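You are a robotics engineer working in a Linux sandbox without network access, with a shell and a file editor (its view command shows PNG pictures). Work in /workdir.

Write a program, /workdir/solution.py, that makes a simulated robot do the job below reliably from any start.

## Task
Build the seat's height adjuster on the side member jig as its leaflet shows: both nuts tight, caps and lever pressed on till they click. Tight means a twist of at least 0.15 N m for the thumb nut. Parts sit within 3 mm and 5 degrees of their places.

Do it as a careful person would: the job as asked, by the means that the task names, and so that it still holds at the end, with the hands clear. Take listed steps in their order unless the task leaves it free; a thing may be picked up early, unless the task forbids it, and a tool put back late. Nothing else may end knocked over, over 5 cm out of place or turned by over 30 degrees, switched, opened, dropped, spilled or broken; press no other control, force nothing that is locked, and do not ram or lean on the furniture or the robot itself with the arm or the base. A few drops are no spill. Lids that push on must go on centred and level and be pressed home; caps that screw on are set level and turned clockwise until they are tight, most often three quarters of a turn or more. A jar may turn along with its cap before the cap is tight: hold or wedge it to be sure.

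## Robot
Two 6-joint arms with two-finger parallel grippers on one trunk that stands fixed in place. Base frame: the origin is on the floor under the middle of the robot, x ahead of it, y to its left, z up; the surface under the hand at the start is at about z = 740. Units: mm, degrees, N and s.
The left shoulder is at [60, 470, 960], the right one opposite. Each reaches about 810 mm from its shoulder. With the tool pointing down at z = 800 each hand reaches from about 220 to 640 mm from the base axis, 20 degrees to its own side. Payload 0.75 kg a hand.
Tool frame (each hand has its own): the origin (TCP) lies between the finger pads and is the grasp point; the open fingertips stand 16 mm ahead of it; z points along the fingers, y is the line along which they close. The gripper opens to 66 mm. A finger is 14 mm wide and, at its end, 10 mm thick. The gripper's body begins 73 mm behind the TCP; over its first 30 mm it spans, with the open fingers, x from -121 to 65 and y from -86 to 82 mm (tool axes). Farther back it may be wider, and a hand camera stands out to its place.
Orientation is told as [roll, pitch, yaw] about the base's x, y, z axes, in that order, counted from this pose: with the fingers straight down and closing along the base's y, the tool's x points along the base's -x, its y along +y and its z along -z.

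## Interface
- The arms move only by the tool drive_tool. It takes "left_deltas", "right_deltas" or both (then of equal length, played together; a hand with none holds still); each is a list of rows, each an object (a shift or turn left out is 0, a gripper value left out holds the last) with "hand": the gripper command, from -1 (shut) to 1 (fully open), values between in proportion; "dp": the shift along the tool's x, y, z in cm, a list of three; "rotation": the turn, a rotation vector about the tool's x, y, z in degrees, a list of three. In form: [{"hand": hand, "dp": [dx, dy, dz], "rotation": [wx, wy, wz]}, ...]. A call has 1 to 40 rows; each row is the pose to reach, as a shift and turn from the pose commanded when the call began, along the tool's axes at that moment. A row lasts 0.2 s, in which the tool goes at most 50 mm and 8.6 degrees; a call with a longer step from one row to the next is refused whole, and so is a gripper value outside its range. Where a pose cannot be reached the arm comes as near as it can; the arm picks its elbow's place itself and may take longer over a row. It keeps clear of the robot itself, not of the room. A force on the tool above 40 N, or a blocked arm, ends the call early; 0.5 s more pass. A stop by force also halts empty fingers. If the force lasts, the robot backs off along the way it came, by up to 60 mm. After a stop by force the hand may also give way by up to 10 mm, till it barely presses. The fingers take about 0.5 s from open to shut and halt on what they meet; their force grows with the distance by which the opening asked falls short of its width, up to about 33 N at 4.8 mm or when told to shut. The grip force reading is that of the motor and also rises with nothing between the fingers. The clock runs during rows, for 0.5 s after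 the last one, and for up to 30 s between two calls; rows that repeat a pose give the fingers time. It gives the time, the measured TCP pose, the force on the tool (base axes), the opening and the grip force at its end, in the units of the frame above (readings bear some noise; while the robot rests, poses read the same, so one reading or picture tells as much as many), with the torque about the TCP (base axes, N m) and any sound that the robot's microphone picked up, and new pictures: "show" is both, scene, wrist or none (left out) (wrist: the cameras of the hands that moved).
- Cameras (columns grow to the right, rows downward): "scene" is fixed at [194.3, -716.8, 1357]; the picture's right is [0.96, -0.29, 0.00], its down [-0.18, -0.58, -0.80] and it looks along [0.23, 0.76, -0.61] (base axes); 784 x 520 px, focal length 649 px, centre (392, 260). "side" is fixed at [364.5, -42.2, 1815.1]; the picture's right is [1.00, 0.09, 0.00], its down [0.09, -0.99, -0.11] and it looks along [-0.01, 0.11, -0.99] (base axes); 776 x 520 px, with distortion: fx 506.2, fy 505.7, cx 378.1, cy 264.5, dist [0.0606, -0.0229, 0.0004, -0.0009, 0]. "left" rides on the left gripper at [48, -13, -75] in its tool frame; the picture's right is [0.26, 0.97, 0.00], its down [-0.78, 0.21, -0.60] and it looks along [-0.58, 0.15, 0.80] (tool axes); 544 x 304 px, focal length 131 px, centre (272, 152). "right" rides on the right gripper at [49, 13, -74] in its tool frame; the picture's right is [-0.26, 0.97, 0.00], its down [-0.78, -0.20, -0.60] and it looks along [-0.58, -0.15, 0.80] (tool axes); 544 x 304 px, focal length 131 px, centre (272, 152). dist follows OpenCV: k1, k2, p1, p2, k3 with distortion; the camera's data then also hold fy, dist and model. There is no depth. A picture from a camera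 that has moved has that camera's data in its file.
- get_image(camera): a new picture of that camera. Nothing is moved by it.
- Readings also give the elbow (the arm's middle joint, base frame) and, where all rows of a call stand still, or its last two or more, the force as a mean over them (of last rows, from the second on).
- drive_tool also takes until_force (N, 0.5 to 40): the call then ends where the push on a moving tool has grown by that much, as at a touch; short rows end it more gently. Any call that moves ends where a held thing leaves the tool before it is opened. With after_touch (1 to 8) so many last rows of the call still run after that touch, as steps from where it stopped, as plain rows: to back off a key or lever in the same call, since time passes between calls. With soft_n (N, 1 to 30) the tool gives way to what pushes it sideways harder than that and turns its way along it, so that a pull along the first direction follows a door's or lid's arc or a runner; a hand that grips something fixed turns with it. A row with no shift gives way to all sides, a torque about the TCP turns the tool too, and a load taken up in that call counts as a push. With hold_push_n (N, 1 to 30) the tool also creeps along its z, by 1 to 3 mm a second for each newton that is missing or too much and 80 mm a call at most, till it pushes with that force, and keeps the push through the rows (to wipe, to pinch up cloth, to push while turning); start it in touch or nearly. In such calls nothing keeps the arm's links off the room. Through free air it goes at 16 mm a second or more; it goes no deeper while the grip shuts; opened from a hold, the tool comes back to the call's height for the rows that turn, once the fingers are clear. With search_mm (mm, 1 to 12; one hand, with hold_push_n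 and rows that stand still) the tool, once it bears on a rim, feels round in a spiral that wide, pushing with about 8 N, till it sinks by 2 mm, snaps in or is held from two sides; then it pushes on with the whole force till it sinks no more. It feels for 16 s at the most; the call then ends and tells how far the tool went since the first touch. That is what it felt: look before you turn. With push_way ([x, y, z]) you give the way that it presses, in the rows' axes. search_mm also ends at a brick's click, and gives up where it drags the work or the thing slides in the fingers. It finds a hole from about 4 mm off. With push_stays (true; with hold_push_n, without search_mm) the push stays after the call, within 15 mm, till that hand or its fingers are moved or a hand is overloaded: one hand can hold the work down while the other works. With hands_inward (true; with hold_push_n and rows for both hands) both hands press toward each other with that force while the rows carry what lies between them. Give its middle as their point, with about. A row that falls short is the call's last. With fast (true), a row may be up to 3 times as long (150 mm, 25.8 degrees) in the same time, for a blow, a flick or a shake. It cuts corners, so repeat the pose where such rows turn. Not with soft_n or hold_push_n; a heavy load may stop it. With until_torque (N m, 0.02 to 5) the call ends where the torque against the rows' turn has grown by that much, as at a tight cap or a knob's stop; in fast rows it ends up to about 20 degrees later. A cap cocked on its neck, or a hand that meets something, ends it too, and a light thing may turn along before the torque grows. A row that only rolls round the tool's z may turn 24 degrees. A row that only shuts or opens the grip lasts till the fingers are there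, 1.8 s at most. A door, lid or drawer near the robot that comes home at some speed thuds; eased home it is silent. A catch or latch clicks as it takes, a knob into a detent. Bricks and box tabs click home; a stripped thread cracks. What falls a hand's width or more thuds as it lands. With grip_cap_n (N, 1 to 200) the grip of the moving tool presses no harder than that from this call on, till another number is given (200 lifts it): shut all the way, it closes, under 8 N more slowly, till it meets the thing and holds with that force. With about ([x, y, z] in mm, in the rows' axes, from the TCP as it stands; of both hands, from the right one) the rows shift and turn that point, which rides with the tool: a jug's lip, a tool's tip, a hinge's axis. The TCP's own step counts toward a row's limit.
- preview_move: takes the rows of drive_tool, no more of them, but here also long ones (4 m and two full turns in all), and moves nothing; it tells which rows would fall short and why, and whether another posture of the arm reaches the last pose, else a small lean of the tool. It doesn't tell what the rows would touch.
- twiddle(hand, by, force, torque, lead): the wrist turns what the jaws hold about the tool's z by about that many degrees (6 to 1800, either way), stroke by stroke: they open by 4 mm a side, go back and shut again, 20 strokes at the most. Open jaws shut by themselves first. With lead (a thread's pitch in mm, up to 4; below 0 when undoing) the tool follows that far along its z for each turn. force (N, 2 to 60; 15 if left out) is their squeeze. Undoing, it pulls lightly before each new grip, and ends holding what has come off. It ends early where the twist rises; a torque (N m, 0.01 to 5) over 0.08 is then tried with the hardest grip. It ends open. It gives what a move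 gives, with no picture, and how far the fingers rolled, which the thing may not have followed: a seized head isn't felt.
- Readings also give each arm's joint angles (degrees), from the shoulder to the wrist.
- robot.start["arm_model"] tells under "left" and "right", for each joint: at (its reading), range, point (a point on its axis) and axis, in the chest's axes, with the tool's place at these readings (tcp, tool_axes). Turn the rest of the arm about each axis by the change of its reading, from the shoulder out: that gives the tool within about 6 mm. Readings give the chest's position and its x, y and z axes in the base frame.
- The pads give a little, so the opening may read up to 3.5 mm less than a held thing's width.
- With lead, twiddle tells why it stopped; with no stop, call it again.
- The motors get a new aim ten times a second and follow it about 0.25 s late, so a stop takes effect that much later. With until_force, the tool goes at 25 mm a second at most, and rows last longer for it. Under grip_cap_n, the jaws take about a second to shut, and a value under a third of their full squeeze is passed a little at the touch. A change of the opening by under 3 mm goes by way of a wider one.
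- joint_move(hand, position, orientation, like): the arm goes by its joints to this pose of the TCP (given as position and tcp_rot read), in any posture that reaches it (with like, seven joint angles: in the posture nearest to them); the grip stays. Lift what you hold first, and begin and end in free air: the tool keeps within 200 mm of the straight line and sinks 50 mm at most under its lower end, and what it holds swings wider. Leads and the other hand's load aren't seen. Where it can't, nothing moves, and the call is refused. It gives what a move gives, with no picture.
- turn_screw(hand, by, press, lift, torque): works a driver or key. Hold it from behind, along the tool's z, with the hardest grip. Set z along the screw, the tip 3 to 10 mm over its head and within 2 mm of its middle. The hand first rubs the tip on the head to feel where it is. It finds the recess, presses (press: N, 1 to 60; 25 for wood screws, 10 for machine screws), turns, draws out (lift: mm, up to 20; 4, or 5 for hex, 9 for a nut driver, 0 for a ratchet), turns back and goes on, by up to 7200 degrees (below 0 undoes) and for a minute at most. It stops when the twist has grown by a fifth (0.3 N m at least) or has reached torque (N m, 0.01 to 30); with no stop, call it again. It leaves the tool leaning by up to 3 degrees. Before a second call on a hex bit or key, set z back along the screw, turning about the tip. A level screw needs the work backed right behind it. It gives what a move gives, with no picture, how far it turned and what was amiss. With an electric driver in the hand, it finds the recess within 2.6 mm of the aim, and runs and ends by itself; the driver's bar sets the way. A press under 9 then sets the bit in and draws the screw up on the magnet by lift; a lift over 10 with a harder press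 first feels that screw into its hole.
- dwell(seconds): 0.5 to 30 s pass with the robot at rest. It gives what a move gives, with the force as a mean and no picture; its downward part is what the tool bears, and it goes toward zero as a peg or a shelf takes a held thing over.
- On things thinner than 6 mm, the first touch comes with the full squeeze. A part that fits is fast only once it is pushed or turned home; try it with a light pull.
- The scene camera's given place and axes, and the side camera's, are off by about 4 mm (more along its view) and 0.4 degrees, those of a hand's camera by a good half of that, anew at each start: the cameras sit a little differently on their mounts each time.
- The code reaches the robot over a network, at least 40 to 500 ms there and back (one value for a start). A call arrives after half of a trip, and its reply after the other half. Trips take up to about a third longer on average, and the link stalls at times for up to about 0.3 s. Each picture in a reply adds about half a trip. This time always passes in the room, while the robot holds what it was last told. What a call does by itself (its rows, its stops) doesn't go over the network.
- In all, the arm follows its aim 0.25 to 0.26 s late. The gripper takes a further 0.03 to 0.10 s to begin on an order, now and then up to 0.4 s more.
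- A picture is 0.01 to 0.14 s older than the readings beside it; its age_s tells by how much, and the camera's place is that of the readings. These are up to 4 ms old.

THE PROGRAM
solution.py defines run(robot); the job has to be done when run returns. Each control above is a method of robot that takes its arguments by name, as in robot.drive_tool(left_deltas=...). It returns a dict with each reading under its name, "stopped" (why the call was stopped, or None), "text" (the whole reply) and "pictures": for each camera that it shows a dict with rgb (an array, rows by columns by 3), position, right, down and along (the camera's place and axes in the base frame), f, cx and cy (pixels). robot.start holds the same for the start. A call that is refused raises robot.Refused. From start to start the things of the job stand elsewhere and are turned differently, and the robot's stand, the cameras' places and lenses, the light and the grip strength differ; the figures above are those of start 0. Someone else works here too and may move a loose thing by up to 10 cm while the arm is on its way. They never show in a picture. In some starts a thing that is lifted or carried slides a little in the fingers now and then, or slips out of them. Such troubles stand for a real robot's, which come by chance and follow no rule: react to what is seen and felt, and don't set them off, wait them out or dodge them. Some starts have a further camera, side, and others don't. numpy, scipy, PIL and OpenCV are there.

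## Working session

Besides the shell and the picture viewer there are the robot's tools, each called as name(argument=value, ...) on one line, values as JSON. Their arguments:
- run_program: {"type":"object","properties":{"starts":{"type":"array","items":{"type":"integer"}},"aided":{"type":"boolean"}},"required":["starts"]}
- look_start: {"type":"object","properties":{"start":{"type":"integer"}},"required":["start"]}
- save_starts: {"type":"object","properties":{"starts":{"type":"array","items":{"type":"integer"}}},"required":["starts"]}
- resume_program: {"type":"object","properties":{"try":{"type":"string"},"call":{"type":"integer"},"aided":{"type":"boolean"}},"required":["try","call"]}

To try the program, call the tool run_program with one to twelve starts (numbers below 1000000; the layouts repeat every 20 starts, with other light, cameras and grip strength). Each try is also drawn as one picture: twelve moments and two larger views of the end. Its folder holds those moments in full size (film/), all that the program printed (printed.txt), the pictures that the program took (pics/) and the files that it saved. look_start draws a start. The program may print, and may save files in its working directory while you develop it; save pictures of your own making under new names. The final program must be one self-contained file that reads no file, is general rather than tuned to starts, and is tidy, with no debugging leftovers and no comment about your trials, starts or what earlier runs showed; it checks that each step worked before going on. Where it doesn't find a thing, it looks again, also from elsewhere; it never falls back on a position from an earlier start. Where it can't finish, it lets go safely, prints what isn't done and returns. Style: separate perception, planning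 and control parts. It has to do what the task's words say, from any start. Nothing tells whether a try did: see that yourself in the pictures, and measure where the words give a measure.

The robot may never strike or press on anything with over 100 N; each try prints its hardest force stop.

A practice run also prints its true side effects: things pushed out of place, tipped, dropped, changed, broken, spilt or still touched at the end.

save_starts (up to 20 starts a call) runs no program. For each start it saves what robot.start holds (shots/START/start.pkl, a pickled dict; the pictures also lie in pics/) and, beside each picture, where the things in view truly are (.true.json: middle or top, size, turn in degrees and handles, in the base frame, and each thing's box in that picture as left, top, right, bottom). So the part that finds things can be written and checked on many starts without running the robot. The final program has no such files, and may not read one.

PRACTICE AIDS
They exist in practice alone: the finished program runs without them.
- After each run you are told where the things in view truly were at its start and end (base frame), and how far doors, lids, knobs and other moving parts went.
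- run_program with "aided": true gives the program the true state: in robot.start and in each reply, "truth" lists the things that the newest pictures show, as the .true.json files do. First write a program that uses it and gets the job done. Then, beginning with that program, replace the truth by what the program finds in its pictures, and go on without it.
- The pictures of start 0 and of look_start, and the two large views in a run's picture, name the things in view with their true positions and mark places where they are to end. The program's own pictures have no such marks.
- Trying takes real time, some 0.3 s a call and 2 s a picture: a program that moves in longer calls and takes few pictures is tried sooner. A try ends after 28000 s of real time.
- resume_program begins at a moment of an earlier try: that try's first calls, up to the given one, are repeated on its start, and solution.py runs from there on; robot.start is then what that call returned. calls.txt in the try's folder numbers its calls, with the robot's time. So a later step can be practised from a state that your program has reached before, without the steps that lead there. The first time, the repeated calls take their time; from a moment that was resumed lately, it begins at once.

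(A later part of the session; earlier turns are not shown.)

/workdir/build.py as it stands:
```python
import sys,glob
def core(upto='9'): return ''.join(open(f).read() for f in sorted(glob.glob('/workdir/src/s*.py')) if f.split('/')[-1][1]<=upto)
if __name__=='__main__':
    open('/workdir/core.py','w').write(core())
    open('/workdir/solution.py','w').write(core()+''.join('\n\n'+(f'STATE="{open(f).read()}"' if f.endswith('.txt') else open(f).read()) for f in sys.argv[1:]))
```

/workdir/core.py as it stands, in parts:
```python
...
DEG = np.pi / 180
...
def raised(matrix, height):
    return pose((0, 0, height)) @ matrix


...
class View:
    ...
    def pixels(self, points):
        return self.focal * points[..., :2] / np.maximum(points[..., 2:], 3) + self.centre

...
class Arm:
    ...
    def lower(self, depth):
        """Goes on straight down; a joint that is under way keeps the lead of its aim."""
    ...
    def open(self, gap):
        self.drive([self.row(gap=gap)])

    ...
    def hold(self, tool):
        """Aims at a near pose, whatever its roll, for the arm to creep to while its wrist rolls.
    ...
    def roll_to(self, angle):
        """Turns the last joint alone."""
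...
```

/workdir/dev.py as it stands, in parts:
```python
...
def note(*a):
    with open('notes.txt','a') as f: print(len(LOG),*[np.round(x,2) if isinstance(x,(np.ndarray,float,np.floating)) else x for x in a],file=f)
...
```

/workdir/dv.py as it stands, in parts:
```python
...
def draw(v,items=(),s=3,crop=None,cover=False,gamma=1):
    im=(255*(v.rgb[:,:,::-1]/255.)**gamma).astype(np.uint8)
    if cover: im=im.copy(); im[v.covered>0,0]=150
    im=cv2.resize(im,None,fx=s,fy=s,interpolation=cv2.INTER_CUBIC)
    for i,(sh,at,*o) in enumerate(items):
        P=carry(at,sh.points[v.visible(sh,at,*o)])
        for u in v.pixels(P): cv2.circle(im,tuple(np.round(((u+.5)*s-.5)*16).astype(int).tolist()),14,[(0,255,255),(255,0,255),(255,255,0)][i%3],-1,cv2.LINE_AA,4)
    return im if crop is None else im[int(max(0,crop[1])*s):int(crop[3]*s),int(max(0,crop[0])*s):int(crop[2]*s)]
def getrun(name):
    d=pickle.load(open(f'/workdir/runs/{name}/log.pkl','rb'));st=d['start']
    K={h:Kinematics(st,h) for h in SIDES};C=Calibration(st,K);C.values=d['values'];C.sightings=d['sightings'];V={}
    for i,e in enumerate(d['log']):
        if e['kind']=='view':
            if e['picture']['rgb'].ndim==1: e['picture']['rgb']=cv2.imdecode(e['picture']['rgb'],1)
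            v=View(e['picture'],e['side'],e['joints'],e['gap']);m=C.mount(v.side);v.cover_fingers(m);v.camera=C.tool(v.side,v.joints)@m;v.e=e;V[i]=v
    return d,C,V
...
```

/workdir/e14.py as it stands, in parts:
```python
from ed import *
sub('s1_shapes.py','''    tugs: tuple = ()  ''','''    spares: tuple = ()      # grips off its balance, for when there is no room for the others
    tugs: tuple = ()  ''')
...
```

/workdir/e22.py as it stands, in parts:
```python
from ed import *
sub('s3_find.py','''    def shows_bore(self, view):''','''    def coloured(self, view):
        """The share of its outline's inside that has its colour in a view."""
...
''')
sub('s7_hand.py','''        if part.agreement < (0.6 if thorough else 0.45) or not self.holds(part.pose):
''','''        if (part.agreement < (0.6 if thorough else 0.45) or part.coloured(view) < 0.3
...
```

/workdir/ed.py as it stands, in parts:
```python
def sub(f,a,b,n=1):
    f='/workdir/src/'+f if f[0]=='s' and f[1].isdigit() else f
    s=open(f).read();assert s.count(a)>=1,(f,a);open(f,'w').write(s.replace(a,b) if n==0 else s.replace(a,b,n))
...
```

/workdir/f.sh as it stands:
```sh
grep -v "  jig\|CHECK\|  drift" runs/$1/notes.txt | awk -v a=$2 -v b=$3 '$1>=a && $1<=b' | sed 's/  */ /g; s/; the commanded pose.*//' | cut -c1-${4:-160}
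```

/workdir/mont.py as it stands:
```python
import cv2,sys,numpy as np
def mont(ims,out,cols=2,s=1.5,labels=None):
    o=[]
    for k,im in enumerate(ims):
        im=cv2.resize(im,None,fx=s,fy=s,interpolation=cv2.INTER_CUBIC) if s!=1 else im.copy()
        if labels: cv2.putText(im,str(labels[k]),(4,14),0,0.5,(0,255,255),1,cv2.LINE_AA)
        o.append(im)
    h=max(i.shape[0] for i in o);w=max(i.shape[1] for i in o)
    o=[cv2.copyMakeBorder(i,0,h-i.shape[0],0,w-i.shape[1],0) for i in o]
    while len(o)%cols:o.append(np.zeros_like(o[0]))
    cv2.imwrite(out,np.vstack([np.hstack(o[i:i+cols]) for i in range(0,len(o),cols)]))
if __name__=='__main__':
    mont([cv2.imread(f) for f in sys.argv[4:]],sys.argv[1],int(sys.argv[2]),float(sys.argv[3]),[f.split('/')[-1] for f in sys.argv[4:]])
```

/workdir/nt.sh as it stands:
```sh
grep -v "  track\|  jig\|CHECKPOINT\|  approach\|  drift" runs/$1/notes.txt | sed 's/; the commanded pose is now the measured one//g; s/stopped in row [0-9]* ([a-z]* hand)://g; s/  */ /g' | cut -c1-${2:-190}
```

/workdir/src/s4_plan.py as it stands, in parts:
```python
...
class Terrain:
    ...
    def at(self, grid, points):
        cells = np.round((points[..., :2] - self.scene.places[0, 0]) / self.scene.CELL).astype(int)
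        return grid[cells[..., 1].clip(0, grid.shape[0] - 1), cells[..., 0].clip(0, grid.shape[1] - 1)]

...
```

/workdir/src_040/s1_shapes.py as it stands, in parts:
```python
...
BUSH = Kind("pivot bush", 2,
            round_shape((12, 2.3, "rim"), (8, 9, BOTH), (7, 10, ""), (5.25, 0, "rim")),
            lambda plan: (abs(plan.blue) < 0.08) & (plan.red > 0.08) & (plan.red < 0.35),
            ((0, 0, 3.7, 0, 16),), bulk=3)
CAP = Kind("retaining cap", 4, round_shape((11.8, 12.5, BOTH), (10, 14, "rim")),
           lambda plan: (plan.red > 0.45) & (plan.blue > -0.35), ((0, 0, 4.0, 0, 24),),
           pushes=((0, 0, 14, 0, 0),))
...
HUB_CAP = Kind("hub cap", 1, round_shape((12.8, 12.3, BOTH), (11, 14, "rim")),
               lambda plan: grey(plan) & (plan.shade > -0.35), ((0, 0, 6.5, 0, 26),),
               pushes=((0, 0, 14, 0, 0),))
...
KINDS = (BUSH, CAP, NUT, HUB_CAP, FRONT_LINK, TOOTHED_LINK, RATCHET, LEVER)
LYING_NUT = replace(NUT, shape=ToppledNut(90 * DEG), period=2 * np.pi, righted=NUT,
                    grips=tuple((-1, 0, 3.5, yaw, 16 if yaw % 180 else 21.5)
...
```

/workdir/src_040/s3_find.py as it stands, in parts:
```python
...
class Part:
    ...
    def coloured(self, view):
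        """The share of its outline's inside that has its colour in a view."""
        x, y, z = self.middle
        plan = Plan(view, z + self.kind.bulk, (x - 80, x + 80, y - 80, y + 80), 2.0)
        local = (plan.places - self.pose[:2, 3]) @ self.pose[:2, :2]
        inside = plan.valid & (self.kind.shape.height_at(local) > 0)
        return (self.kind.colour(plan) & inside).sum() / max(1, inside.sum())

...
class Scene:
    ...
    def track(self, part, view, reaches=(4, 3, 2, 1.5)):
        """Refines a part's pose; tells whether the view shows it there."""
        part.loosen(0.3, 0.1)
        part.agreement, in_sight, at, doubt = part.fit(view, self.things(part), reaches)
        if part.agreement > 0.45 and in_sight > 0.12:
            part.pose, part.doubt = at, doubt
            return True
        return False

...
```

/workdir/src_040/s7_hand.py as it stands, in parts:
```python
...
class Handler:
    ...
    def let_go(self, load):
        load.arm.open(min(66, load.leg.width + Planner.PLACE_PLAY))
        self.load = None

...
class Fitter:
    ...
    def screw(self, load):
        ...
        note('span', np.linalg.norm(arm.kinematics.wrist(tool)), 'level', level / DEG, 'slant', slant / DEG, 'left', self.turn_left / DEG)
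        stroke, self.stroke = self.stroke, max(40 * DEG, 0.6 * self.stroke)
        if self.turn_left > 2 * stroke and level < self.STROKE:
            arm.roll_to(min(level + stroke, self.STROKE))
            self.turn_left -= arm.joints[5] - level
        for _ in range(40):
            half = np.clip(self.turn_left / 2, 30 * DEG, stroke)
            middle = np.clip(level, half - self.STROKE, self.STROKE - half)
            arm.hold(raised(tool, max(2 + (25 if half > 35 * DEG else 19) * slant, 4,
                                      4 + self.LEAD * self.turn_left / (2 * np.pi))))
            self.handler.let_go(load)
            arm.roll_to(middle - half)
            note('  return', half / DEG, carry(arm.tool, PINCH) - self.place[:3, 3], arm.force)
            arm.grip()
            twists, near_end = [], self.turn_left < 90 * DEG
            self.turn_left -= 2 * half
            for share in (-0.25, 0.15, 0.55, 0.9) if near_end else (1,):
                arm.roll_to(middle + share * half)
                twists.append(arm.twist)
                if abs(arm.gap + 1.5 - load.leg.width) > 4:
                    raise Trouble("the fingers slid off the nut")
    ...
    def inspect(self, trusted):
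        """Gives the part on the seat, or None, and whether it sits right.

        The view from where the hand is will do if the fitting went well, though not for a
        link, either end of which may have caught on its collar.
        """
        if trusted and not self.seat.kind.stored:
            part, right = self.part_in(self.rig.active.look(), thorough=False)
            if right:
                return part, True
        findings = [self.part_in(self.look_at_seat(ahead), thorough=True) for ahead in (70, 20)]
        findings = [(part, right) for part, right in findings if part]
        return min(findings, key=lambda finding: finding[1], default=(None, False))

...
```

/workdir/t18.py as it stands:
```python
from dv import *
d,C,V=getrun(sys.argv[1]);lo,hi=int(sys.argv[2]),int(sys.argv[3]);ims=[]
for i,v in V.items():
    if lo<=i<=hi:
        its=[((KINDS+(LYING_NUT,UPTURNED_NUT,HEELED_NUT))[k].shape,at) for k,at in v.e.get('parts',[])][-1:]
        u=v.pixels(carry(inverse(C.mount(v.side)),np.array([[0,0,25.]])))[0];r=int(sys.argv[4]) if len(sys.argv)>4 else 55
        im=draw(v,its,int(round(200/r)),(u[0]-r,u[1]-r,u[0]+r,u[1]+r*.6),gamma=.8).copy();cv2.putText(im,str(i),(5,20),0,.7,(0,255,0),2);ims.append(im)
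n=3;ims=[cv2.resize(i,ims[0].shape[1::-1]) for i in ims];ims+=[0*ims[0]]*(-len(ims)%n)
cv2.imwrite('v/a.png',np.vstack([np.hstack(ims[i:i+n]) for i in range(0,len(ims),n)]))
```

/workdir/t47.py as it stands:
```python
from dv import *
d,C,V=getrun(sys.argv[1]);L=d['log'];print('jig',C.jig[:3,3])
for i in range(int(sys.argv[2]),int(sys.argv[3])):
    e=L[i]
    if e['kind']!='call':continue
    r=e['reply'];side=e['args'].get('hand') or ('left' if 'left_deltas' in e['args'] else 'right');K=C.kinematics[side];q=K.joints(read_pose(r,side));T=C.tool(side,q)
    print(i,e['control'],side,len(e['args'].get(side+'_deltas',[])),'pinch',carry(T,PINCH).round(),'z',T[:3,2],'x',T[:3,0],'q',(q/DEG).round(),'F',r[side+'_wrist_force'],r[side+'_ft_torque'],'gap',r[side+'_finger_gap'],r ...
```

```bash
cd /workdir; cat > t82.py <<'E'
import glob,re,sys,collections
tab=collections.defaultdict(lambda:[0,[]])
for r in sorted(sum([glob.glob(f'runs/{n}_*') for n in sys.argv[1:]],[])):
    cur=None
    try: L=open(r+'/notes.txt').read().split('\n')
    except: continue
    for l in L:
        m=re.match(r'\d+ (\w+) .*?(left|right) cost \S+ tilt (\S+)',l)
        if m: cur=(m[1],int(float(m[3])+.5)//10*10);carried=False
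        if ' route ' in l and cur and not carried: tab[cur][0]+=1;carried=True
        if cur and 'TROUBLE' in l and ('left the tool' in l or 'not seen in the hand' in l): tab[cur][1].append(r[5:8]+'_'+r[14:]+':'+l.split()[0])
for k in sorted(tab): print(k,tab[k][0],*tab[k][1])
E
python3 t82.py 034 036 037 039 041; sh f.sh 041_start516 105 130 150; python3 t47.py 041_start516 120 130;python3 t47.py 041_start515 112 120; python3 t18.py 041_start516 120 138 100
```

```text
('bush', 0) 80
('bush', 10) 27 039_501:63
('bush', 20) 3
('bush', 30) 19 039_504:166 041_514:58
('cap', 0) 124
('cap', 10) 35
('cap', 20) 10
('cap', 30) 9
('front', 0) 39 037_416:209
('front', 10) 9
('front', 20) 2
('front', 40) 3
('hub', 0) 13
('hub', 10) 22
('hub', 30) 6
('lever', 0) 29 037_424:716
('lever', 10) 10
('lever', 20) 14
('lever', 30) 8
('nut', 0) 69 034_413:297
('nut', 10) 31 037_434:522
('nut', 30) 2
('ratchet', 0) 14
('ratchet', 10) 13 039_500:323
('ratchet', 20) 9 034_400:323 034_400:345
('ratchet', 30) 10
('ratchet', 40) 10
('toothed', 0) 28 034_415:190 037_427:116
('toothed', 10) 40 034_403:180 034_406:130 034_415:176 036_415:164 036_416:252
('toothed', 20) 16 034_403:166 034_415:122 036_419:134
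('toothed', 30) 12 034_403:144 034_415:108 037_434:118
('toothed', 40) 5 041_515:118 041_516:128
105 SEATED bush on the front pivot False 0.92 [ 0.01 -0.06 0.19] 0.22 203.2
105 toothed link left cost 21.49 tilt 40.0 True [591.77 90.26 751.98] w 22.0 False 
111 track 110 toothed link True 0.97 0.41 [1.89 0.59 0.37] [ 0.1 -0.12 0.25] z 12.35 gap 66.1
117 track 116 toothed link True 0.9 0.74 [-0.32 -0.51 0.3 ] [ 0.91 -0.14 -0.09] z 12.65 gap 37.1
119 approach 0 [1.25 0.42 1.89] 1.32
121 approach 1 [-0.36 -0.76 -0.8 ] 0.85
127 track 126 toothed link True 0.83 0.49 [ 0.26 0.17 -0. ] [-0.1 0.07 -0.27] z 12.65 gap 21.3
127 route [611. 99. 29.] [566. 47. 35.] [521. -5. 83.] [477. -56. 83.]
128 TROUBLE the left arm was stopped: stopped in row 18 (left hand): the held thing left the tool
jig [414.9   11.02 740.07]
120 joint_move left 0 pinch [609.  99. 756.] z [ 0.09 -0.64 -0.76] x [-0.08  0.76 -0.65] q [-23.  77.  34. -45.  53.  81.] F [-9.4, 3.5, 3.3] [0.12, 0.18, -0.17] gap 37.1 None None
121 drive_tool left 1 pinch [610.  99. 756.] z [ 0.09 -0.64 -0.76] x [-0.08  0.76 -0.65] q [-23.  77.  33. -45.  53.  81.] F [-16.7, 6.1, 5.2] [-0.21, -0.15, 0.17] gap 21.3 None None
122 dwell right 0 pinch [ 346. -480.  938.] z [ 0.01  0.   -1.  ] x [-1.    0.   -0.01] q [ -1.   1. 111.  -2.  64.   0.] F [0.1, 0.0, 0.3] [-0.02, -0.02, 0.01] gap 66.2 None None
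123 dwell right 0 pinch [ 346. -480.  938.] z [ 0.01  0.   -1.  ] x [-1.    0.   -0.01] q [ -1.   1. 111.  -2.  64.   0.] F [0.3, 0.4, -1.1] [0.0, 0.0, 0.0] gap 66.2 None None
124 dwell right 0 pinch [ 346. -480.  938.] z [ 0.01  0.   -1.  ] x [-1.    0.   -0.01] q [ -1.   1. 111.  -2.  64.   0.] F [0.5, 0.0, -0.3] [-0.01, 0.0, -0.03] gap 66.2 None None
125 dwell right 0 pinch [ 346. -480.  938.] z [ 0.01  0.   -1.  ] x [-1.    0.   -0.01] q [ -1.   1. 111.  -2.  64.   0.] F [0.1, 0.0, -0.2] [0.0, 0.01, -0.02] gap 66.2 None None
127 drive_tool left 20 pinch [483. -50. 818.] z [ 0.01 -0.64 -0.77] x [-0.    0.77 -0.64] q [-41.  68.  41. -40.  48.  67.] F [3.7, -3.3, -1.2] [-0.07, -0.07, 0.1] gap 0.1 stopped in row 18 (left hand): the held thing left the tool; None
128 drive_tool left 1 pinch [483. -48. 818.] z [ 0.   -0.64 -0.77] x [-0.    0.77 -0.64] q [-41.  67.  40. -40.  49.  67.] F [-6.7, 5.2, -0.9] [-0.04, -0.18, 0.11] gap 10.0 None None
129 drive_tool left 5 pinch [485. -48. 841.] z [ 0.01 -0.64 -0.77] x [-0.01  0.77 -0.64] q [-41.  66.  40. -38.  51.  64.] F [5.7, -4.1, -4.0] [-0.05, -0.05, 0.09] gap 10.0 None None
jig [420.55   9.66 739.98]
113 joint_move left 0 pinch [584.  60. 760.] z [ 0.19 -0.61 -0.77] x [-0.21  0.74 -0.64] q [-29.  71.  46. -45.  41.  69.] F [6.0, -2.4, 0.0] [0.06, 0.2, -0.19] gap 36.8 None None
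114 joint_move left 0 pinch [584.  60. 753.] z [ 0.19 -0.61 -0.77] x [-0.21  0.74 -0.64] q [-29.  72.  45. -45.  41.  70.] F [-12.2, 5.9, 5.0] [0.06, 0.18, -0.21] gap 36.8 None None
115 drive_tool left 1 pinch [584.  60. 753.] z [ 0.19 -0.61 -0.77] x [-0.21  0.74 -0.64] q [-29.  72.  45. -45.  41.  70.] F [-10.0, 6.7, 4.3] [0.02, 0.21, -0.1] gap 21.5 None None
117 drive_tool left 16 pinch [529.  -7. 820.] z [ 0.08 -0.63 -0.77] x [-0.1   0.76 -0.64] q [-36.  66.  42. -40.  49.  63.] F [7.4, -4.6, 0.1] [0.1, 0.23, -0.23] gap 0.2 stopped in row 11 (left hand): the held thing left the tool; None
118 drive_tool left 1 pinch [529.  -6. 820.] z [ 0.08 -0.63 -0.77] x [-0.11  0.76 -0.64] q [-36.  66.  42. -40.  49.  63.] F [0.3, -0.2, -0.5] [-0.08, 0.03, 0.04] gap 9.8 None None
119 drive_tool left 5 pinch [527.  -5. 840.] z [ 0.08 -0.63 -0.77] x [-0.11  0.77 -0.63] q [-36.  65.  41. -39.  52.  61.] F [1.2, -1.3, -5.6] [-0.16, -0.15, 0.16] gap 9.8 None None
```

View /workdir/v/a.png

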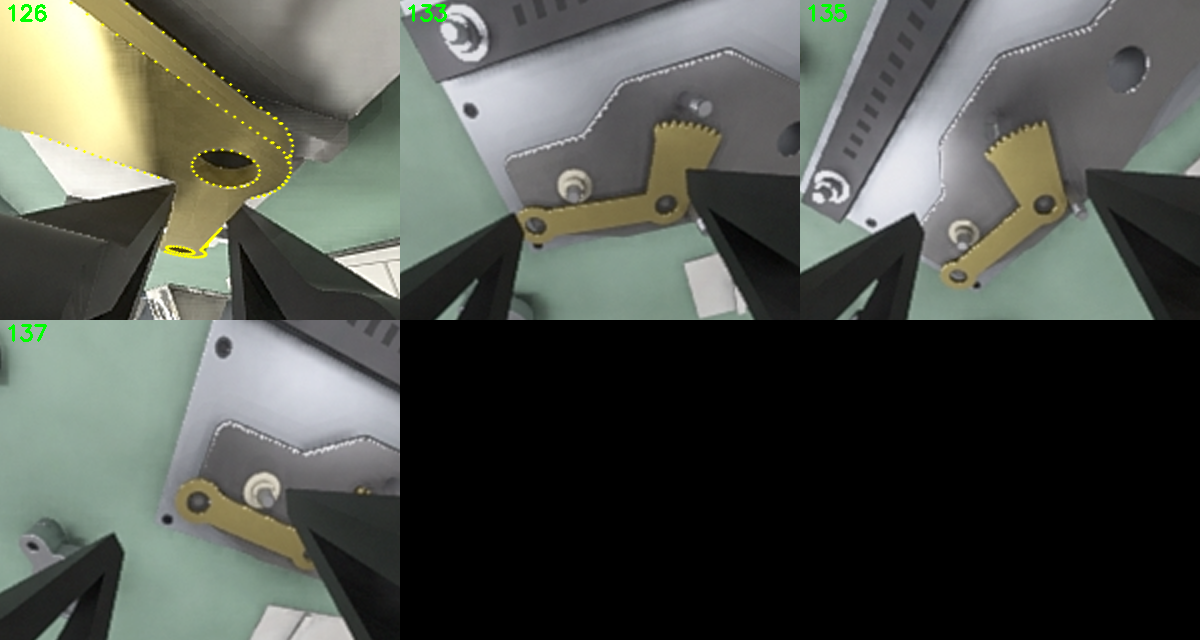

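```bash
cd /workdir; cat > t83.py <<'E'
import glob,re,sys,collections
import numpy as np
for r in sorted(sum([glob.glob(f'runs/{n}_*') for n in sys.argv[1:]],[])):
    cur=None;L=open(r+'/notes.txt').read().split('\n');out=[]
    for i,l in enumerate(L):
        m=re.match(r'\d+ (\w+) .*?(left|right) cost \S+ tilt (\S+)',l)
        if m: cur=(m[1],int(float(m[3])+.5));after=False
        if ' route ' in l: after=True
        if cur and after and ' track ' in l:
            v=np.array(re.findall(r'-?\d+\.\d*',l.split('[')[1].split(']')[0]),float);w=np.array(re.findall(r'-?\d+\.\d*',l.split('[')[2].split(']')[0]),float)
            nxt=L[i+1]
            if 'SLID' in nxt:
                n=np.array(re.findall(r'-?\d+\.\d*',nxt),float)
                if n[2]>max(n[1]+.12,.5): v,w=n[3:6],n[6:9]
            if np.linalg.norm(v)>2 or np.linalg.norm(w)>5: out.append(f'{cur} {v.round(1)} {w.round()}')
            after=False
        if cur and 'TROUBLE' in l and ('left the tool' in l or 'not seen in the hand' in l): out.append(f'{cur} OUT')
    if out: print(r[5:],'; '.join(out))
E
python3 t83.py 037 039 041
```

```text
037_start416 ('front', 3) OUT
037_start424 ('lever', 0) OUT
037_start427 ('toothed', 6) OUT
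037_start434 ('toothed', 35) OUT; ('nut', 18) OUT
039_start500 ('ratchet', 18) OUT
039_start501 ('bush', 12) OUT
039_start504 ('bush', 30) OUT
041_start513 ('front', 0) [-0.3 -0.3 -4.9] [-1.  0.  0.]
041_start514 ('bush', 30) OUT; ('lever', 24) [-2.   0.   0.6] [ 0.  0. -0.]
041_start515 ('toothed', 40) OUT; ('cap', 30) [ 2.2  1.3 -2.2] [ 5.  1. -0.]
041_start516 ('toothed', 40) OUT
041_start517 ('bush', 24) [-4.7 -0.3 -2.3] [ 0.  5. -0.]; ('hub', 8) [-0.6  0.1 -1.5] [ 0. 15.  0.]
```

```bash
cd /workdir; sh f.sh 041_start523 581 604 150; python3 t18.py 041_start523 581 600 66; cat src/s2_vision.py | head -150
```

```text
581 SEATED lever False 0.68 [ 0.39 -0.83 0.66] 1.34 959.4
581 hub cap right cost 1.2 tilt 9.0 False [ 366.62 -309.08 739.82] w 26.0 False 
583 review hub cap 0.42 0.97
583 track 582 hub cap False 0.42 0.82 [ 0.34 -1.32 -0.41] [-0. -0.01 0. ] z -0.59 gap 66.0
583 TROUBLE the hub cap is not where it was 966.8
587 hub cap right cost 1.2 tilt 9.0 False [ 365.42 -309.41 739.82] w 26.0 False 
589 review hub cap 0.4 0.99
589 track 588 hub cap False 0.4 0.82 [ 0.02 0.08 -0.12] [0. 0.01 0. ] z -0.29 gap 66.0
589 TROUBLE the hub cap is not where it was 979.1
593 hub cap right cost 1.29 tilt 9.0 False [ 365.52 -309.68 739.81] w 26.0 False 
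595 track 594 hub cap True 0.5 0.82 [-0.46 -0.25 -0.27] [-0. 0.01 0. ] z -0.46 gap 66.0
597 track 596 hub cap True 0.56 0.84 [-0.13 0.22 -0.91] [ 0. -0.02 0. ] z -1.37 gap 41.0
599 approach 0 [ 0.62 -0.46 0.14] 0.78
601 track 600 hub cap True 0.67 0.57 [0.71 0.08 0.01] [-0.27 -0.42 -0. ] z -1.36 gap 24.9
601 route [ 365. -310. 30.] [ 410. -199. 44.] [ 423. -156. 69.] [ 437. -101. 91.] [446. -58. 94.]
604 track 603 hub cap True 0.84 0.53 [ 0.14 -0.17 -0.03] [-1.59 0.8 0. ] z 76.89 gap 23.6
604 miss [-2.26 1.48 9.68 -1.45 1.3 0.02] held [ 0.87 -0.08 23.37]


# ======================================================================================
# Perception: pictures, and fitting shapes to them
# ======================================================================================

@dataclass
class Fit:
    """A shape's pose in a camera's frame, and what the picture's edges say of it."""
    pose: np.ndarray
    seen: int = 0
    agreement: float = 0.0
    information: np.ndarray = field(default_factory=lambda: np.zeros((6, 6)))
    pull: np.ndarray = field(default_factory=lambda: np.zeros(6))


class View:
    """A hand camera's picture, with the joints that were read beside it."""
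    EDGE_NOISE = 0.6

    def __init__(self, picture, side, joints, gap):
        self.rgb, self.side, self.joints, self.gap = picture["rgb"], side, joints, gap
        self.focal = picture["f"]
        self.centre = np.array([picture["cx"], picture["cy"]]) - 0.5
        red, green, blue = np.moveaxis(self.rgb.astype(np.float32), 2, 0)
        self.channels = np.dstack([0.3 * red + 0.59 * green + 0.11 * blue,
                                   0.7 * (red - green), 0.5 * (blue - green)])
        self.covered = np.zeros(self.rgb.shape[:2], np.uint8)
        self.camera = None

    @cached_property
    def colours(self):
        """Logarithms relative to the green table's: shade, and tints toward red and blue."""
        red, green, blue = np.moveaxis(np.log(self.rgb.astype(np.float32) + 4), 2, 0)
        colours = np.dstack([green, red - green, blue - green])
        samples = colours[::3, ::3][(self.covered[::3, ::3] == 0) & (green[::3, ::3] > 4)]
        greenness = -samples[:, 1] - samples[:, 2]
        table = (greenness > 0.18) & (greenness < 0.5) & (samples[:, 1] < 0.08)
        return colours - np.median(samples[table] if table.any() else samples, axis=0)

    @cached_property
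    def brass(self):
        """This view with only the outlines of yellow things, without their glints."""
        yellowness = np.clip(-self.colours[..., 2], 0.15, 0.45).astype(np.float32)
        yellowness = cv2.morphologyEx(yellowness, cv2.MORPH_CLOSE, np.ones((3, 3)))
        view = copy(self)
        view.channels = np.dstack([133 * cv2.GaussianBlur(yellowness, (0, 0), 0.7)] * 3)
        return view

    def colours_at(self, pixels):
        return cv2.remap(self.colours, *np.moveaxis(pixels.astype(np.float32), 2, 0), cv2.INTER_LINEAR)

    def pixels(self, points):
        return self.focal * points[..., :2] / np.maximum(points[..., 2:], 3) + self.centre

    def cover_fingers(self, mount):
        for hull in Fingers(self.gap).hulls:
            corners = np.round(self.pixels(carry(inverse(mount), hull))).astype(np.int32)
            cv2.fillConvexPoly(self.covered, cv2.convexHull(corners), 1)
        self.covered = cv2.dilate(self.covered, np.ones((5, 5)))

    def shows(self, points):
        """Which points of the camera's frame lie in the picture and beside the fingers."""
        size = np.array(self.covered.shape[::-1])
        places = np.round(self.pixels(points)).astype(int)
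        inside = (points[..., 2] > 10) & ((places > 2) & (places < size - 3)).all(-1)
        places = places.clip(0, size - 1)
        return inside & (self.covered[places[..., 1], places[..., 0]] == 0)

    def nearest_edges(self, places, normals, reach):
        """The way along each normal to the likeliest edge, and whether there is one."""
        steps = np.arange(-reach - 1, reach + 1.01, 0.5)
        profile = 0
        for aside in (-1, 0, 1):
            line = (places + aside * normals[:, ::-1] * (-1, 1))[:, None]
            line = (line + normals[:, None] * steps[:, None]).astype(np.float32)
            profile = profile + cv2.remap(self.channels, line[..., 0], line[..., 1],
                                          cv2.INTER_CUBIC, borderMode=cv2.BORDER_REPLICATE) / 3
        slope = np.linalg.norm(profile[:, 2:] - profile[:, :-2], axis=2)
        before, here, after, steps = slope[:, :-2], slope[:, 1:-1], slope[:, 2:], steps[2:-2]
        score = np.minimum(here, 40) ** 0.7 * np.exp(-0.5 * (steps / (0.6 * reach)) ** 2)
        score *= (here >= after) & (here > before) & (here > 4)
        best = (np.arange(len(places)), score.argmax(1))
        bend = np.minimum(before[best] - 2 * here[best] + after[best], -1e-6)
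        return steps[best[1]] + 0.25 * (before[best] - after[best]) / bend, score[best] > 0

    def visible(self, shape, at, others=()):
        if isinstance(shape, Fingers):
            return np.ones(len(shape.points), bool)
        keep = self.shows(points := carry(at, shape.points))
        for other, other_at in [(shape, at), *others]:
            back = inverse(other_at)
            keep[keep] = ~other.hides(carry(back, points[keep]), back[:3, 3])
        return keep

    def fit(self, shape, expected, covariance, reaches=(4, 3, 2, 1.5), others=(), first=None):
        """Moves a shape from its expected pose onto the edges; others may hide it."""
        at, prior = expected if first is None else first, np.linalg.inv(covariance)
        for reach in reaches:
            keep = self.visible(shape, at, others)
            if keep.sum() < 8:
                return Fit(expected)
            points = shape.points[keep]
            places = self.pixels(carry(at, points))
            ways = unit(self.pixels(carry(at, points + 0.1 * shape.directions[keep])) - places)
            normals = ways[:, ::-1] * (1, -1)
            distances, found = self.nearest_edges(places, normals, reach)
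            goals = (places * normals).sum(1) + distances
            for softness in (0.6, 0.35, 0.25, 0.25):
                seen = carry(at, points)
                flat = seen[:, :2] / seen[:, 2:]
                misses = goals - ((self.focal * flat + self.centre) * normals).sum(1)
                slopes = np.c_[normals, -(flat * normals).sum(1)] * self.focal / seen[:, 2:]
                slopes = slopes @ at[:3, :3]
                slopes = np.c_[slopes, np.cross(points, slopes)]
                weights = found / (self.EDGE_NOISE * (1 + (misses / (softness * reach)) ** 2)) ** 2
                information = slopes.T @ (slopes * weights[:, None])
                pull = slopes.T @ (weights * misses)
                step = np.linalg.solve(information + prior,
                                       pull - prior @ twist_between(expected, at))
                at = twisted(at, step)
        agreement = (found & (abs(misses) < 0.7)).mean()
        return Fit(at, len(points), agreement, information, pull - information @ step)


class Calibration:
    """How the arms and their cameras truly stand, and where the jig is, from all views so far.

    For each arm: six joint offsets, the sag of shoulder and elbow, and the twist of the camera
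    on its mount. For the jig: x, y, z and yaw.
    """
    ARM_SPREAD = np.r_[np.full(6, 2 * DEG), 0.5 * DEG, 0.5 * DEG, [2.0] * 3, [0.25 * DEG] * 3]
    JIG_SPREAD = np.array([200, 200, 0.3, 10 * DEG])
    UNMODELLED = spread(0.25, 0.07)

    def __init__(self, start, kinematics):
        self.kinematics = kinematics
        self.usual = np.r_[np.zeros(28), 390, 0, TABLE_Z, 0]
        self.prior = np.diag(np.r_[self.ARM_SPREAD, self.ARM_SPREAD, self.JIG_SPREAD] ** -2.0)
        self.values, self.covariance = self.usual.copy(), np.linalg.inv(self.prior)
        self.sightings, self.mounts = [], {}
        for side in SIDES:
            picture = start["pictures"][side]
            axes = np.transpose([picture[name] for name in ("right", "down", "along")])
            axes = Rotation.from_matrix(read_pose(start, side)[:3, :3].T @ axes).as_matrix()
            self.mounts[side] = pose(CAMERA_PLACE[side], axes)

    @staticmethod
    def span(side):
        first = 14 * SIDES.index(side)
```

View /workdir/v/a.png

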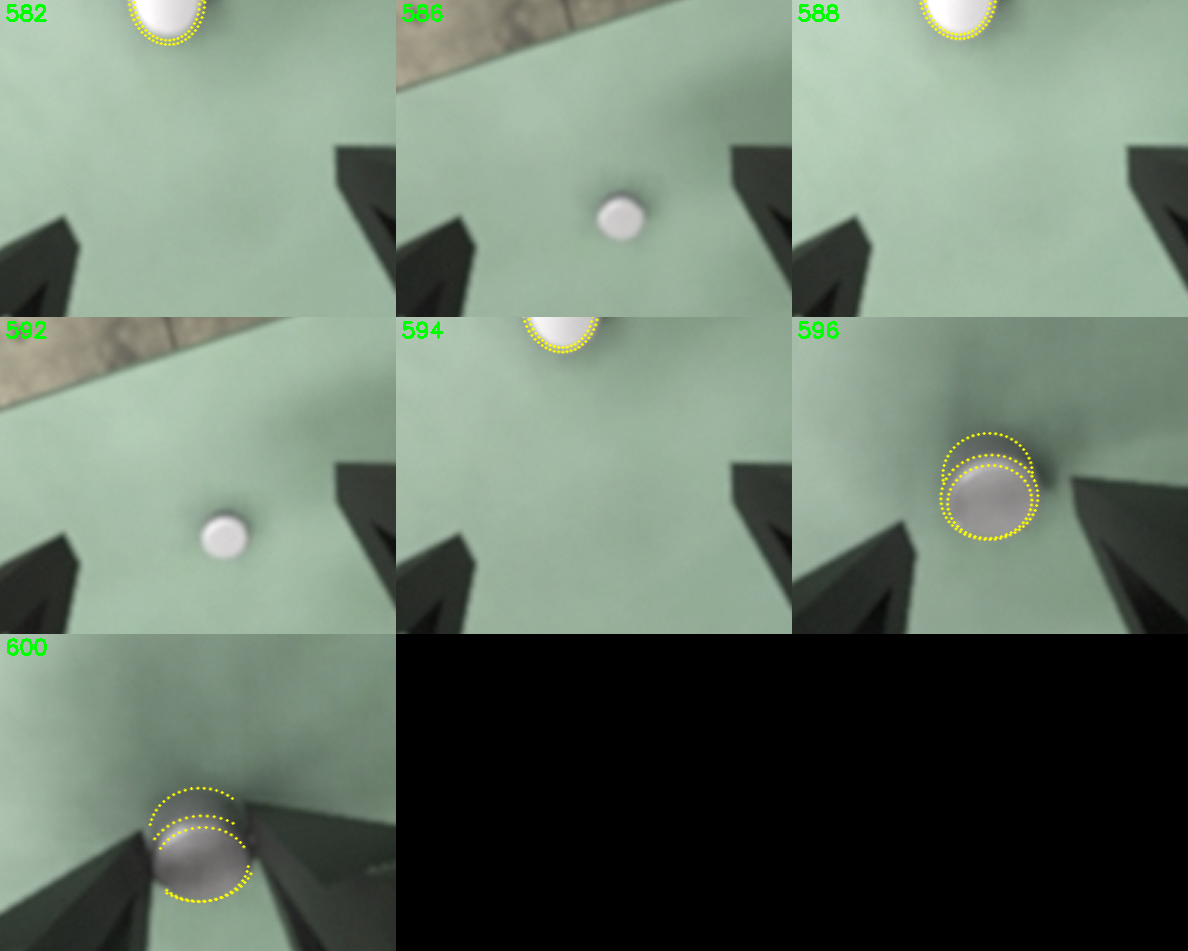

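```bash
cd /workdir; cat > t84.py <<'E'
import glob,re,sys,collections
import numpy as np
T=collections.defaultdict(list)
for r in sorted(sum([glob.glob(f'runs/{n}_*') for n in sys.argv[1:]],[])):
    n=0
    for l in open(r+'/notes.txt'):
        if ' cost ' in l: n=0
        m=re.match(r'\d+ +track \d+ (\w+ \w+) (True|False) (\S+)',l)
        if m: T[m[1],min(n,3)].append((float(m[3]),r[5:8]+'_'+r[14:]));n+=1
        m=re.match(r'\d+ SEATED (\w+) .*(True|False) (\S+)',l)
        if m: T['SEATED '+m[1],m[2]].append((float(m[3]),r[5:8]+'_'+r[14:]))
for k in sorted(T,key=str):
    v=sorted(T[k]);print(k,len(v),'med %.2f'%np.median([a for a,_ in v]),' '.join('%.2f'%a for a,_ in v[:12]))
E
python3 t84.py 037 039 041
```

```text
('SEATED bush', 'False') 68 med 0.90 0.51 0.76 0.77 0.78 0.79 0.80 0.81 0.82 0.82 0.82 0.83 0.83
('SEATED bush', 'True') 10 med 0.48 0.36 0.39 0.41 0.42 0.45 0.51 0.52 0.59 0.61 0.61
('SEATED cap', 'False') 128 med 0.73 0.53 0.55 0.57 0.58 0.58 0.59 0.60 0.60 0.62 0.62 0.62 0.63
('SEATED front', 'True') 70 med 0.87 0.24 0.31 0.70 0.75 0.77 0.77 0.77 0.78 0.78 0.79 0.80 0.81
('SEATED hub', 'False') 32 med 0.80 0.57 0.59 0.61 0.63 0.66 0.68 0.70 0.70 0.71 0.72 0.75 0.77
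('SEATED hub', 'True') 4 med 0.76 0.62 0.74 0.77 0.82
('SEATED lever', 'False') 32 med 0.78 0.57 0.58 0.62 0.64 0.68 0.68 0.70 0.72 0.74 0.74 0.74 0.76
('SEATED lever', 'True') 22 med 0.80 0.16 0.20 0.70 0.73 0.74 0.76 0.77 0.78 0.79 0.79 0.79 0.80
('SEATED nut', 'False') 68 med 0.95 0.34 0.44 0.46 0.51 0.74 0.82 0.84 0.87 0.89 0.89 0.90 0.91
('SEATED nut', 'True') 12 med 0.95 0.92 0.92 0.92 0.93 0.94 0.95 0.95 0.96 0.99 0.99 0.99 0.99
('SEATED ratchet', 'False') 32 med 0.92 0.82 0.83 0.85 0.85 0.86 0.86 0.87 0.88 0.88 0.89 0.89 0.89
('SEATED ratchet', 'True') 4 med 0.24 0.24 0.24 0.25 0.28
('SEATED toothed', 'True') 70 med 0.91 0.29 0.43 0.68 0.68 0.70 0.73 0.74 0.77 0.79 0.80 0.80 0.81
('front link', 0) 37 med 0.93 0.71 0.76 0.81 0.83 0.85 0.88 0.89 0.89 0.89 0.90 0.90 0.90
('front link', 1) 37 med 0.88 0.57 0.72 0.73 0.78 0.79 0.80 0.83 0.84 0.85 0.85 0.85 0.86
('front link', 2) 37 med 0.88 0.50 0.68 0.69 0.77 0.79 0.80 0.81 0.82 0.82 0.82 0.85 0.85
('front link', 3) 72 med 0.86 0.52 0.56 0.72 0.73 0.75 0.76 0.76 0.77 0.77 0.78 0.78 0.78
('height lever', 0) 51 med 0.85 0.05 0.61 0.74 0.77 0.79 0.79 0.79 0.79 0.80 0.81 0.81 0.81
('height lever', 1) 48 med 0.78 0.11 0.47 0.66 0.66 0.67 0.69 0.70 0.72 0.74 0.75 0.75 0.75
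('height lever', 2) 47 med 0.77 0.61 0.63 0.66 0.66 0.67 0.68 0.69 0.70 0.71 0.71 0.72 0.72
('height lever', 3) 49 med 0.76 0.54 0.55 0.58 0.59 0.63 0.63 0.64 0.67 0.68 0.68 0.69 0.70
('hub cap', 0) 36 med 0.66 0.40 0.42 0.49 0.49 0.49 0.50 0.50 0.50 0.55 0.56 0.57 0.57
('hub cap', 1) 33 med 0.83 0.43 0.51 0.53 0.56 0.59 0.65 0.69 0.69 0.70 0.74 0.75 0.76
('hub cap', 2) 32 med 0.88 0.64 0.67 0.70 0.71 0.73 0.76 0.76 0.78 0.78 0.79 0.80 0.82
('hub cap', 3) 39 med 0.88 0.62 0.63 0.65 0.75 0.76 0.76 0.81 0.83 0.84 0.84 0.84 0.86
('pivot bush', 0) 92 med 0.81 0.34 0.34 0.39 0.40 0.42 0.44 0.45 0.46 0.47 0.48 0.49 0.50
('pivot bush', 1) 84 med 0.91 0.11 0.36 0.38 0.39 0.40 0.50 0.54 0.59 0.60 0.62 0.74 0.78
('pivot bush', 2) 78 med 0.87 0.52 0.54 0.60 0.62 0.63 0.64 0.64 0.64 0.68 0.70 0.71 0.72
('pivot bush', 3) 77 med 0.81 0.33 0.46 0.47 0.54 0.61 0.62 0.65 0.66 0.67 0.67 0.68 0.68
('ratchet unit', 0) 42 med 0.93 0.63 0.63 0.87 0.88 0.89 0.89 0.89 0.90 0.90 0.90 0.90 0.91
('ratchet unit', 1) 42 med 0.89 0.65 0.71 0.71 0.83 0.83 0.83 0.84 0.84 0.84 0.84 0.85 0.85
('ratchet unit', 2) 42 med 0.86 0.47 0.60 0.65 0.74 0.75 0.77 0.78 0.78 0.79 0.81 0.82 0.83
('ratchet unit', 3) 61 med 0.86 0.54 0.55 0.55 0.56 0.57 0.58 0.58 0.60 0.60 0.60 0.63 0.68
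('retaining cap', 0) 146 med 0.81 0.48 0.53 0.54 0.54 0.57 0.58 0.58 0.59 0.61 0.62 0.63 0.63
('retaining cap', 1) 145 med 0.73 0.00 0.00 0.00 0.01 0.02 0.49 0.51 0.53 0.53 0.54 0.54 0.55
('retaining cap', 2) 140 med 0.77 0.50 0.51 0.54 0.55 0.56 0.57 0.57 0.58 0.59 0.59 0.59 0.60
('retaining cap', 3) 142 med 0.75 0.51 0.54 0.55 0.55 0.55 0.55 0.56 0.56 0.58 0.59 0.60 0.61
('thumb nut', 0) 85 med 0.95 0.39 0.62 0.77 0.79 0.79 0.79 0.79 0.80 0.81 0.85 0.85 0.86
('thumb nut', 1) 84 med 0.94 0.64 0.69 0.75 0.78 0.81 0.84 0.86 0.87 0.87 0.88 0.88 0.88
('thumb nut', 2) 84 med 0.93 0.57 0.71 0.77 0.79 0.79 0.79 0.79 0.80 0.80 0.82 0.83 0.83
('thumb nut', 3) 96 med 0.94 0.62 0.69 0.74 0.76 0.77 0.77 0.77 0.80 0.81 0.81 0.85 0.85
('toothed link', 0) 79 med 0.92 0.78 0.78 0.81 0.82 0.84 0.84 0.84 0.85 0.85 0.85 0.85 0.85
('toothed link', 1) 78 med 0.89 0.70 0.76 0.76 0.77 0.78 0.79 0.79 0.80 0.81 0.81 0.82 0.83
('toothed link', 2) 78 med 0.90 0.63 0.67 0.70 0.71 0.73 0.73 0.73 0.74 0.75 0.75 0.78 0.78
('toothed link', 3) 93 med 0.90 0.67 0.70 0.71 0.71 0.72 0.73 0.74 0.77 0.77 0.78 0.78 0.78
```

```bash
cd /workdir; cat > e25.py <<'E'
from ed import *
sub('s7_hand.py','''            arm.hold(raised(tool, max(2 + (25 if half > 35 * DEG else 19) * slant, 4,
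                                      4 + self.LEAD * self.turn_left / (2 * np.pi))))
            self.handler.let_go(load)
            arm.roll_to(middle - half)
''','''            dip = slant * (20 if half > 35 * DEG else 14)   # of the lower finger as it goes round
            rise = self.LEAD * max(0, self.turn_left) / (2 * np.pi)
            stance = raised(tool, max(2 + dip + 5 * slant, 4 + rise + 6 * slant))
            arm.hold(stance)
            self.handler.let_go(load)
            if (arm.tool - tool)[2, 3] < dip + 1.5:
                note('  low', (arm.tool - tool)[2, 3], dip)
                arm.lower((arm.tool - stance)[2, 3])
                arm.hold(stance)
            arm.roll_to(middle - half)
''')
sub('s7_hand.py','''        if trusted and not self.seat.kind.stored:
''','''        if trusted and (self.fast or self.seat.pressed) and not self.seat.kind.stored:
''')
sub('s3_find.py','''        if part.agreement > 0.45 and in_sight > 0.12:
            part.pose, part.doubt = at, doubt
            return True
''','''        faint = part.kind in FAINT and part.agreement > 0.3 and part.coloured(view) > 0.85
        if (faint or part.agreement > 0.45) and in_sight > 0.12:
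            part.pose, part.doubt = at, doubt
            return True
''')
sub('s1_shapes.py','''LYING_NUT = replace(''','''FAINT = (BUSH, CAP, HUB_CAP)    # their rims may blur into one
LYING_NUT = replace(''')
E
python3 e25.py; grep -h "review\|track.*False" runs/03[79]*/notes.txt runs/041*/notes.txt | grep "bush\|hub" | cut -c1-80
```

```text
561   track 560 hub cap False 0.43 0.82 [0.12 0.68 0.1 ] [-0.01 -0.01  0.  ] z -
40    review hub cap 0.4 0.95
103    review pivot bush 0.3 0.45
109    review pivot bush 0.35 0.57
109   track 108 pivot bush False 0.34 0.91 [-0.59  0.6  -0.05] [ 0. -0.  0.] z -
115    review pivot bush 0.45 0.55
117   track 116 pivot bush False 0.39 0.85 [ 0.04  0.04 -0.39] [-0. -0.  0.] z -
123    review pivot bush 0.38 0.58
123   track 122 pivot bush False 0.39 0.91 [-0.24  0.52 -0.06] [ 0. -0. -0.] z -
129    review pivot bush 0.34 0.6
129   track 128 pivot bush False 0.34 0.9 [ 0.1   1.34 -0.02] [ 0. -0. -0.] z 0.
137   track 136 pivot bush False 0.36 0.88 [-0.27 -0.52  0.48] [ 0.   -0.01  0. 
143    review pivot bush 0.39 0.59
143   track 142 pivot bush False 0.4 0.9 [-0.52 -0.08 -0.04] [-0.  0. -0.] z 0.0
153   track 152 pivot bush False 0.38 0.9 [ 0.05 -0.51  0.4 ] [0.01 0.01 0.  ] z
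159   track 158 pivot bush False 0.45 0.93 [-1.19 -0.82  0.03] [-0.  0.  0.] z 0
167   track 166 pivot bush False 0.4 0.86 [-0.43 -0.14 -0.5 ] [ 0.   -0.01 -0.  
173    review pivot bush 0.42 0.57
173   track 172 pivot bush False 0.42 0.9 [ 0.23  1.26 -0.07] [ 0. -0.  0.] z -0
48    review hub cap 0.39 0.92
48    review hub cap 0.45 0.98
72    review pivot bush 0.33 0.01
44    review pivot bush 0.38 0.32
44    review hub cap 0.2 0.39
44    review hub cap 0.23 0.1
46    review pivot bush 0.12 0.0
54    review pivot bush 0.38 0.34
98    review pivot bush 0.05 0.04
110    review pivot bush 0.22 0.26
118    review pivot bush 0.22 0.27
128    review pivot bush 0.18 0.23
139    review pivot bush 0.19 0.28
178    review hub cap 0.16 0.23
186    review hub cap 0.34 0.15
186    review pivot bush 0.26 0.32
194    review pivot bush 0.23 0.07
198    review pivot bush 0.4 0.01
210    review hub cap 0.25 0.1
219    review pivot bush 0.3 0.24
219    review hub cap 0.28 0.17
228    review hub cap 0.15 0.02
237    review pivot bush 0.2 0.09
246    review hub cap 0.16 0.2
602    review hub cap 0.41 0.87
62    review pivot bush 0.45 0.91
62   track 61 pivot bush False 0.44 0.9 [-1.29  0.03  0.08] [0. 0. 0.] z 26.08 g
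59   track 58 pivot bush False 0.33 0.46 [-0.56  0.08  0.13] [-0.28 -1.14 -0.  ]
65   track 64 pivot bush False 0.11 0.9 [ 0.21 -0.1   0.21] [ 0. -0.  0.] z 26.4
41    review hub cap 0.4 0.91
583    review hub cap 0.42 0.97
583   track 582 hub cap False 0.42 0.82 [ 0.34 -1.32 -0.41] [-0.   -0.01  0.  ] 
589    review hub cap 0.4 0.99
589   track 588 hub cap False 0.4 0.82 [ 0.02  0.08 -0.12] [0.   0.01 0.  ] z -0
41    review hub cap 0.44 0.86
```

```bash
cd /workdir; sh nt.sh 037_start423 140 | sed -n 18,60p; python3 - <<'E'
from dv import *
d,C,V=getrun('037_start423');ims=[]
for i in (108,116,122,128,136,142,152,158):
    v=V[i];k,at=v.e['parts'][-1];u=v.pixels(at[:3,3][None])[0]
    a=draw(v,[],6,(u[0]-25,u[1]-25,u[0]+25,u[1]+25));b=draw(v,[(BUSH.shape,at)],6,(u[0]-25,u[1]-25,u[0]+25,u[1]+25))
    ims.append(np.hstack([cv2.resize(a,(160,160)),cv2.resize(b,(160,160))]))
cv2.imwrite('v/a.png',np.vstack([np.hstack(ims[:4]),np.hstack(ims[4:])]))
E
```

```text
107 bush on the front pivot left cost 1.32 tilt 9.0 False [543.09 313.85 740.01] w 16.0 False 
109 review pivot bush 0.35 0.57
109 TROUBLE the pivot bush is not where it was 241.6
113 bush on the front pivot left cost 1.69 tilt 12.0 False [542.62 313.05 740.02] w 16.0 False 
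115 review pivot bush 0.45 0.55
117 TROUBLE the pivot bush is not where it was 264.9
121 bush on the front pivot left cost 1.47 tilt 9.0 False [542.62 313.55 739.99] w 16.0 False 
123 review pivot bush 0.38 0.58
123 TROUBLE the pivot bush is not where it was 282.6
127 bush on the front pivot left cost 1.72 tilt 12.0 False [542.48 314.26 740.05] w 16.0 False 
129 review pivot bush 0.34 0.6
129 TROUBLE the pivot bush is not where it was 301.2
133 bush on the front pivot left cost 2.78 tilt 8.0 False [542.51 313.5 740.02] w 16.0 False 
137 TROUBLE the pivot bush is not where it was 325.9
141 bush on the front pivot left cost 2.31 tilt 18.0 False [542.19 312.71 740.05] w 16.0 False 
143 review pivot bush 0.39 0.59
143 TROUBLE the pivot bush is not where it was 344.3
147 bush on the front pivot left cost 3.36 tilt 16.0 False [542.89 313.54 739.97] w 16.0 False 
153 TROUBLE the pivot bush is not where it was 372.6
157 bush on the front pivot left cost 2.78 tilt 8.0 False [542.61 313.4 740.05] w 16.0 False 
159 TROUBLE the pivot bush is not where it was 390.9
163 bush on the front pivot left cost 2.57 tilt 9.0 False [543.06 313.92 739.99] w 16.0 False 
167 TROUBLE the pivot bush is not where it was 415.1
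171 bush on the front pivot left cost 1.51 tilt 9.0 False [542.5 313.06 740. ] w 16.0 False 
173 review pivot bush 0.42 0.57
173 TROUBLE the pivot bush is not where it was 432.5
175 GAVE UP the bush on the front pivot was given up
175 wall 802.67 t 437.7
```

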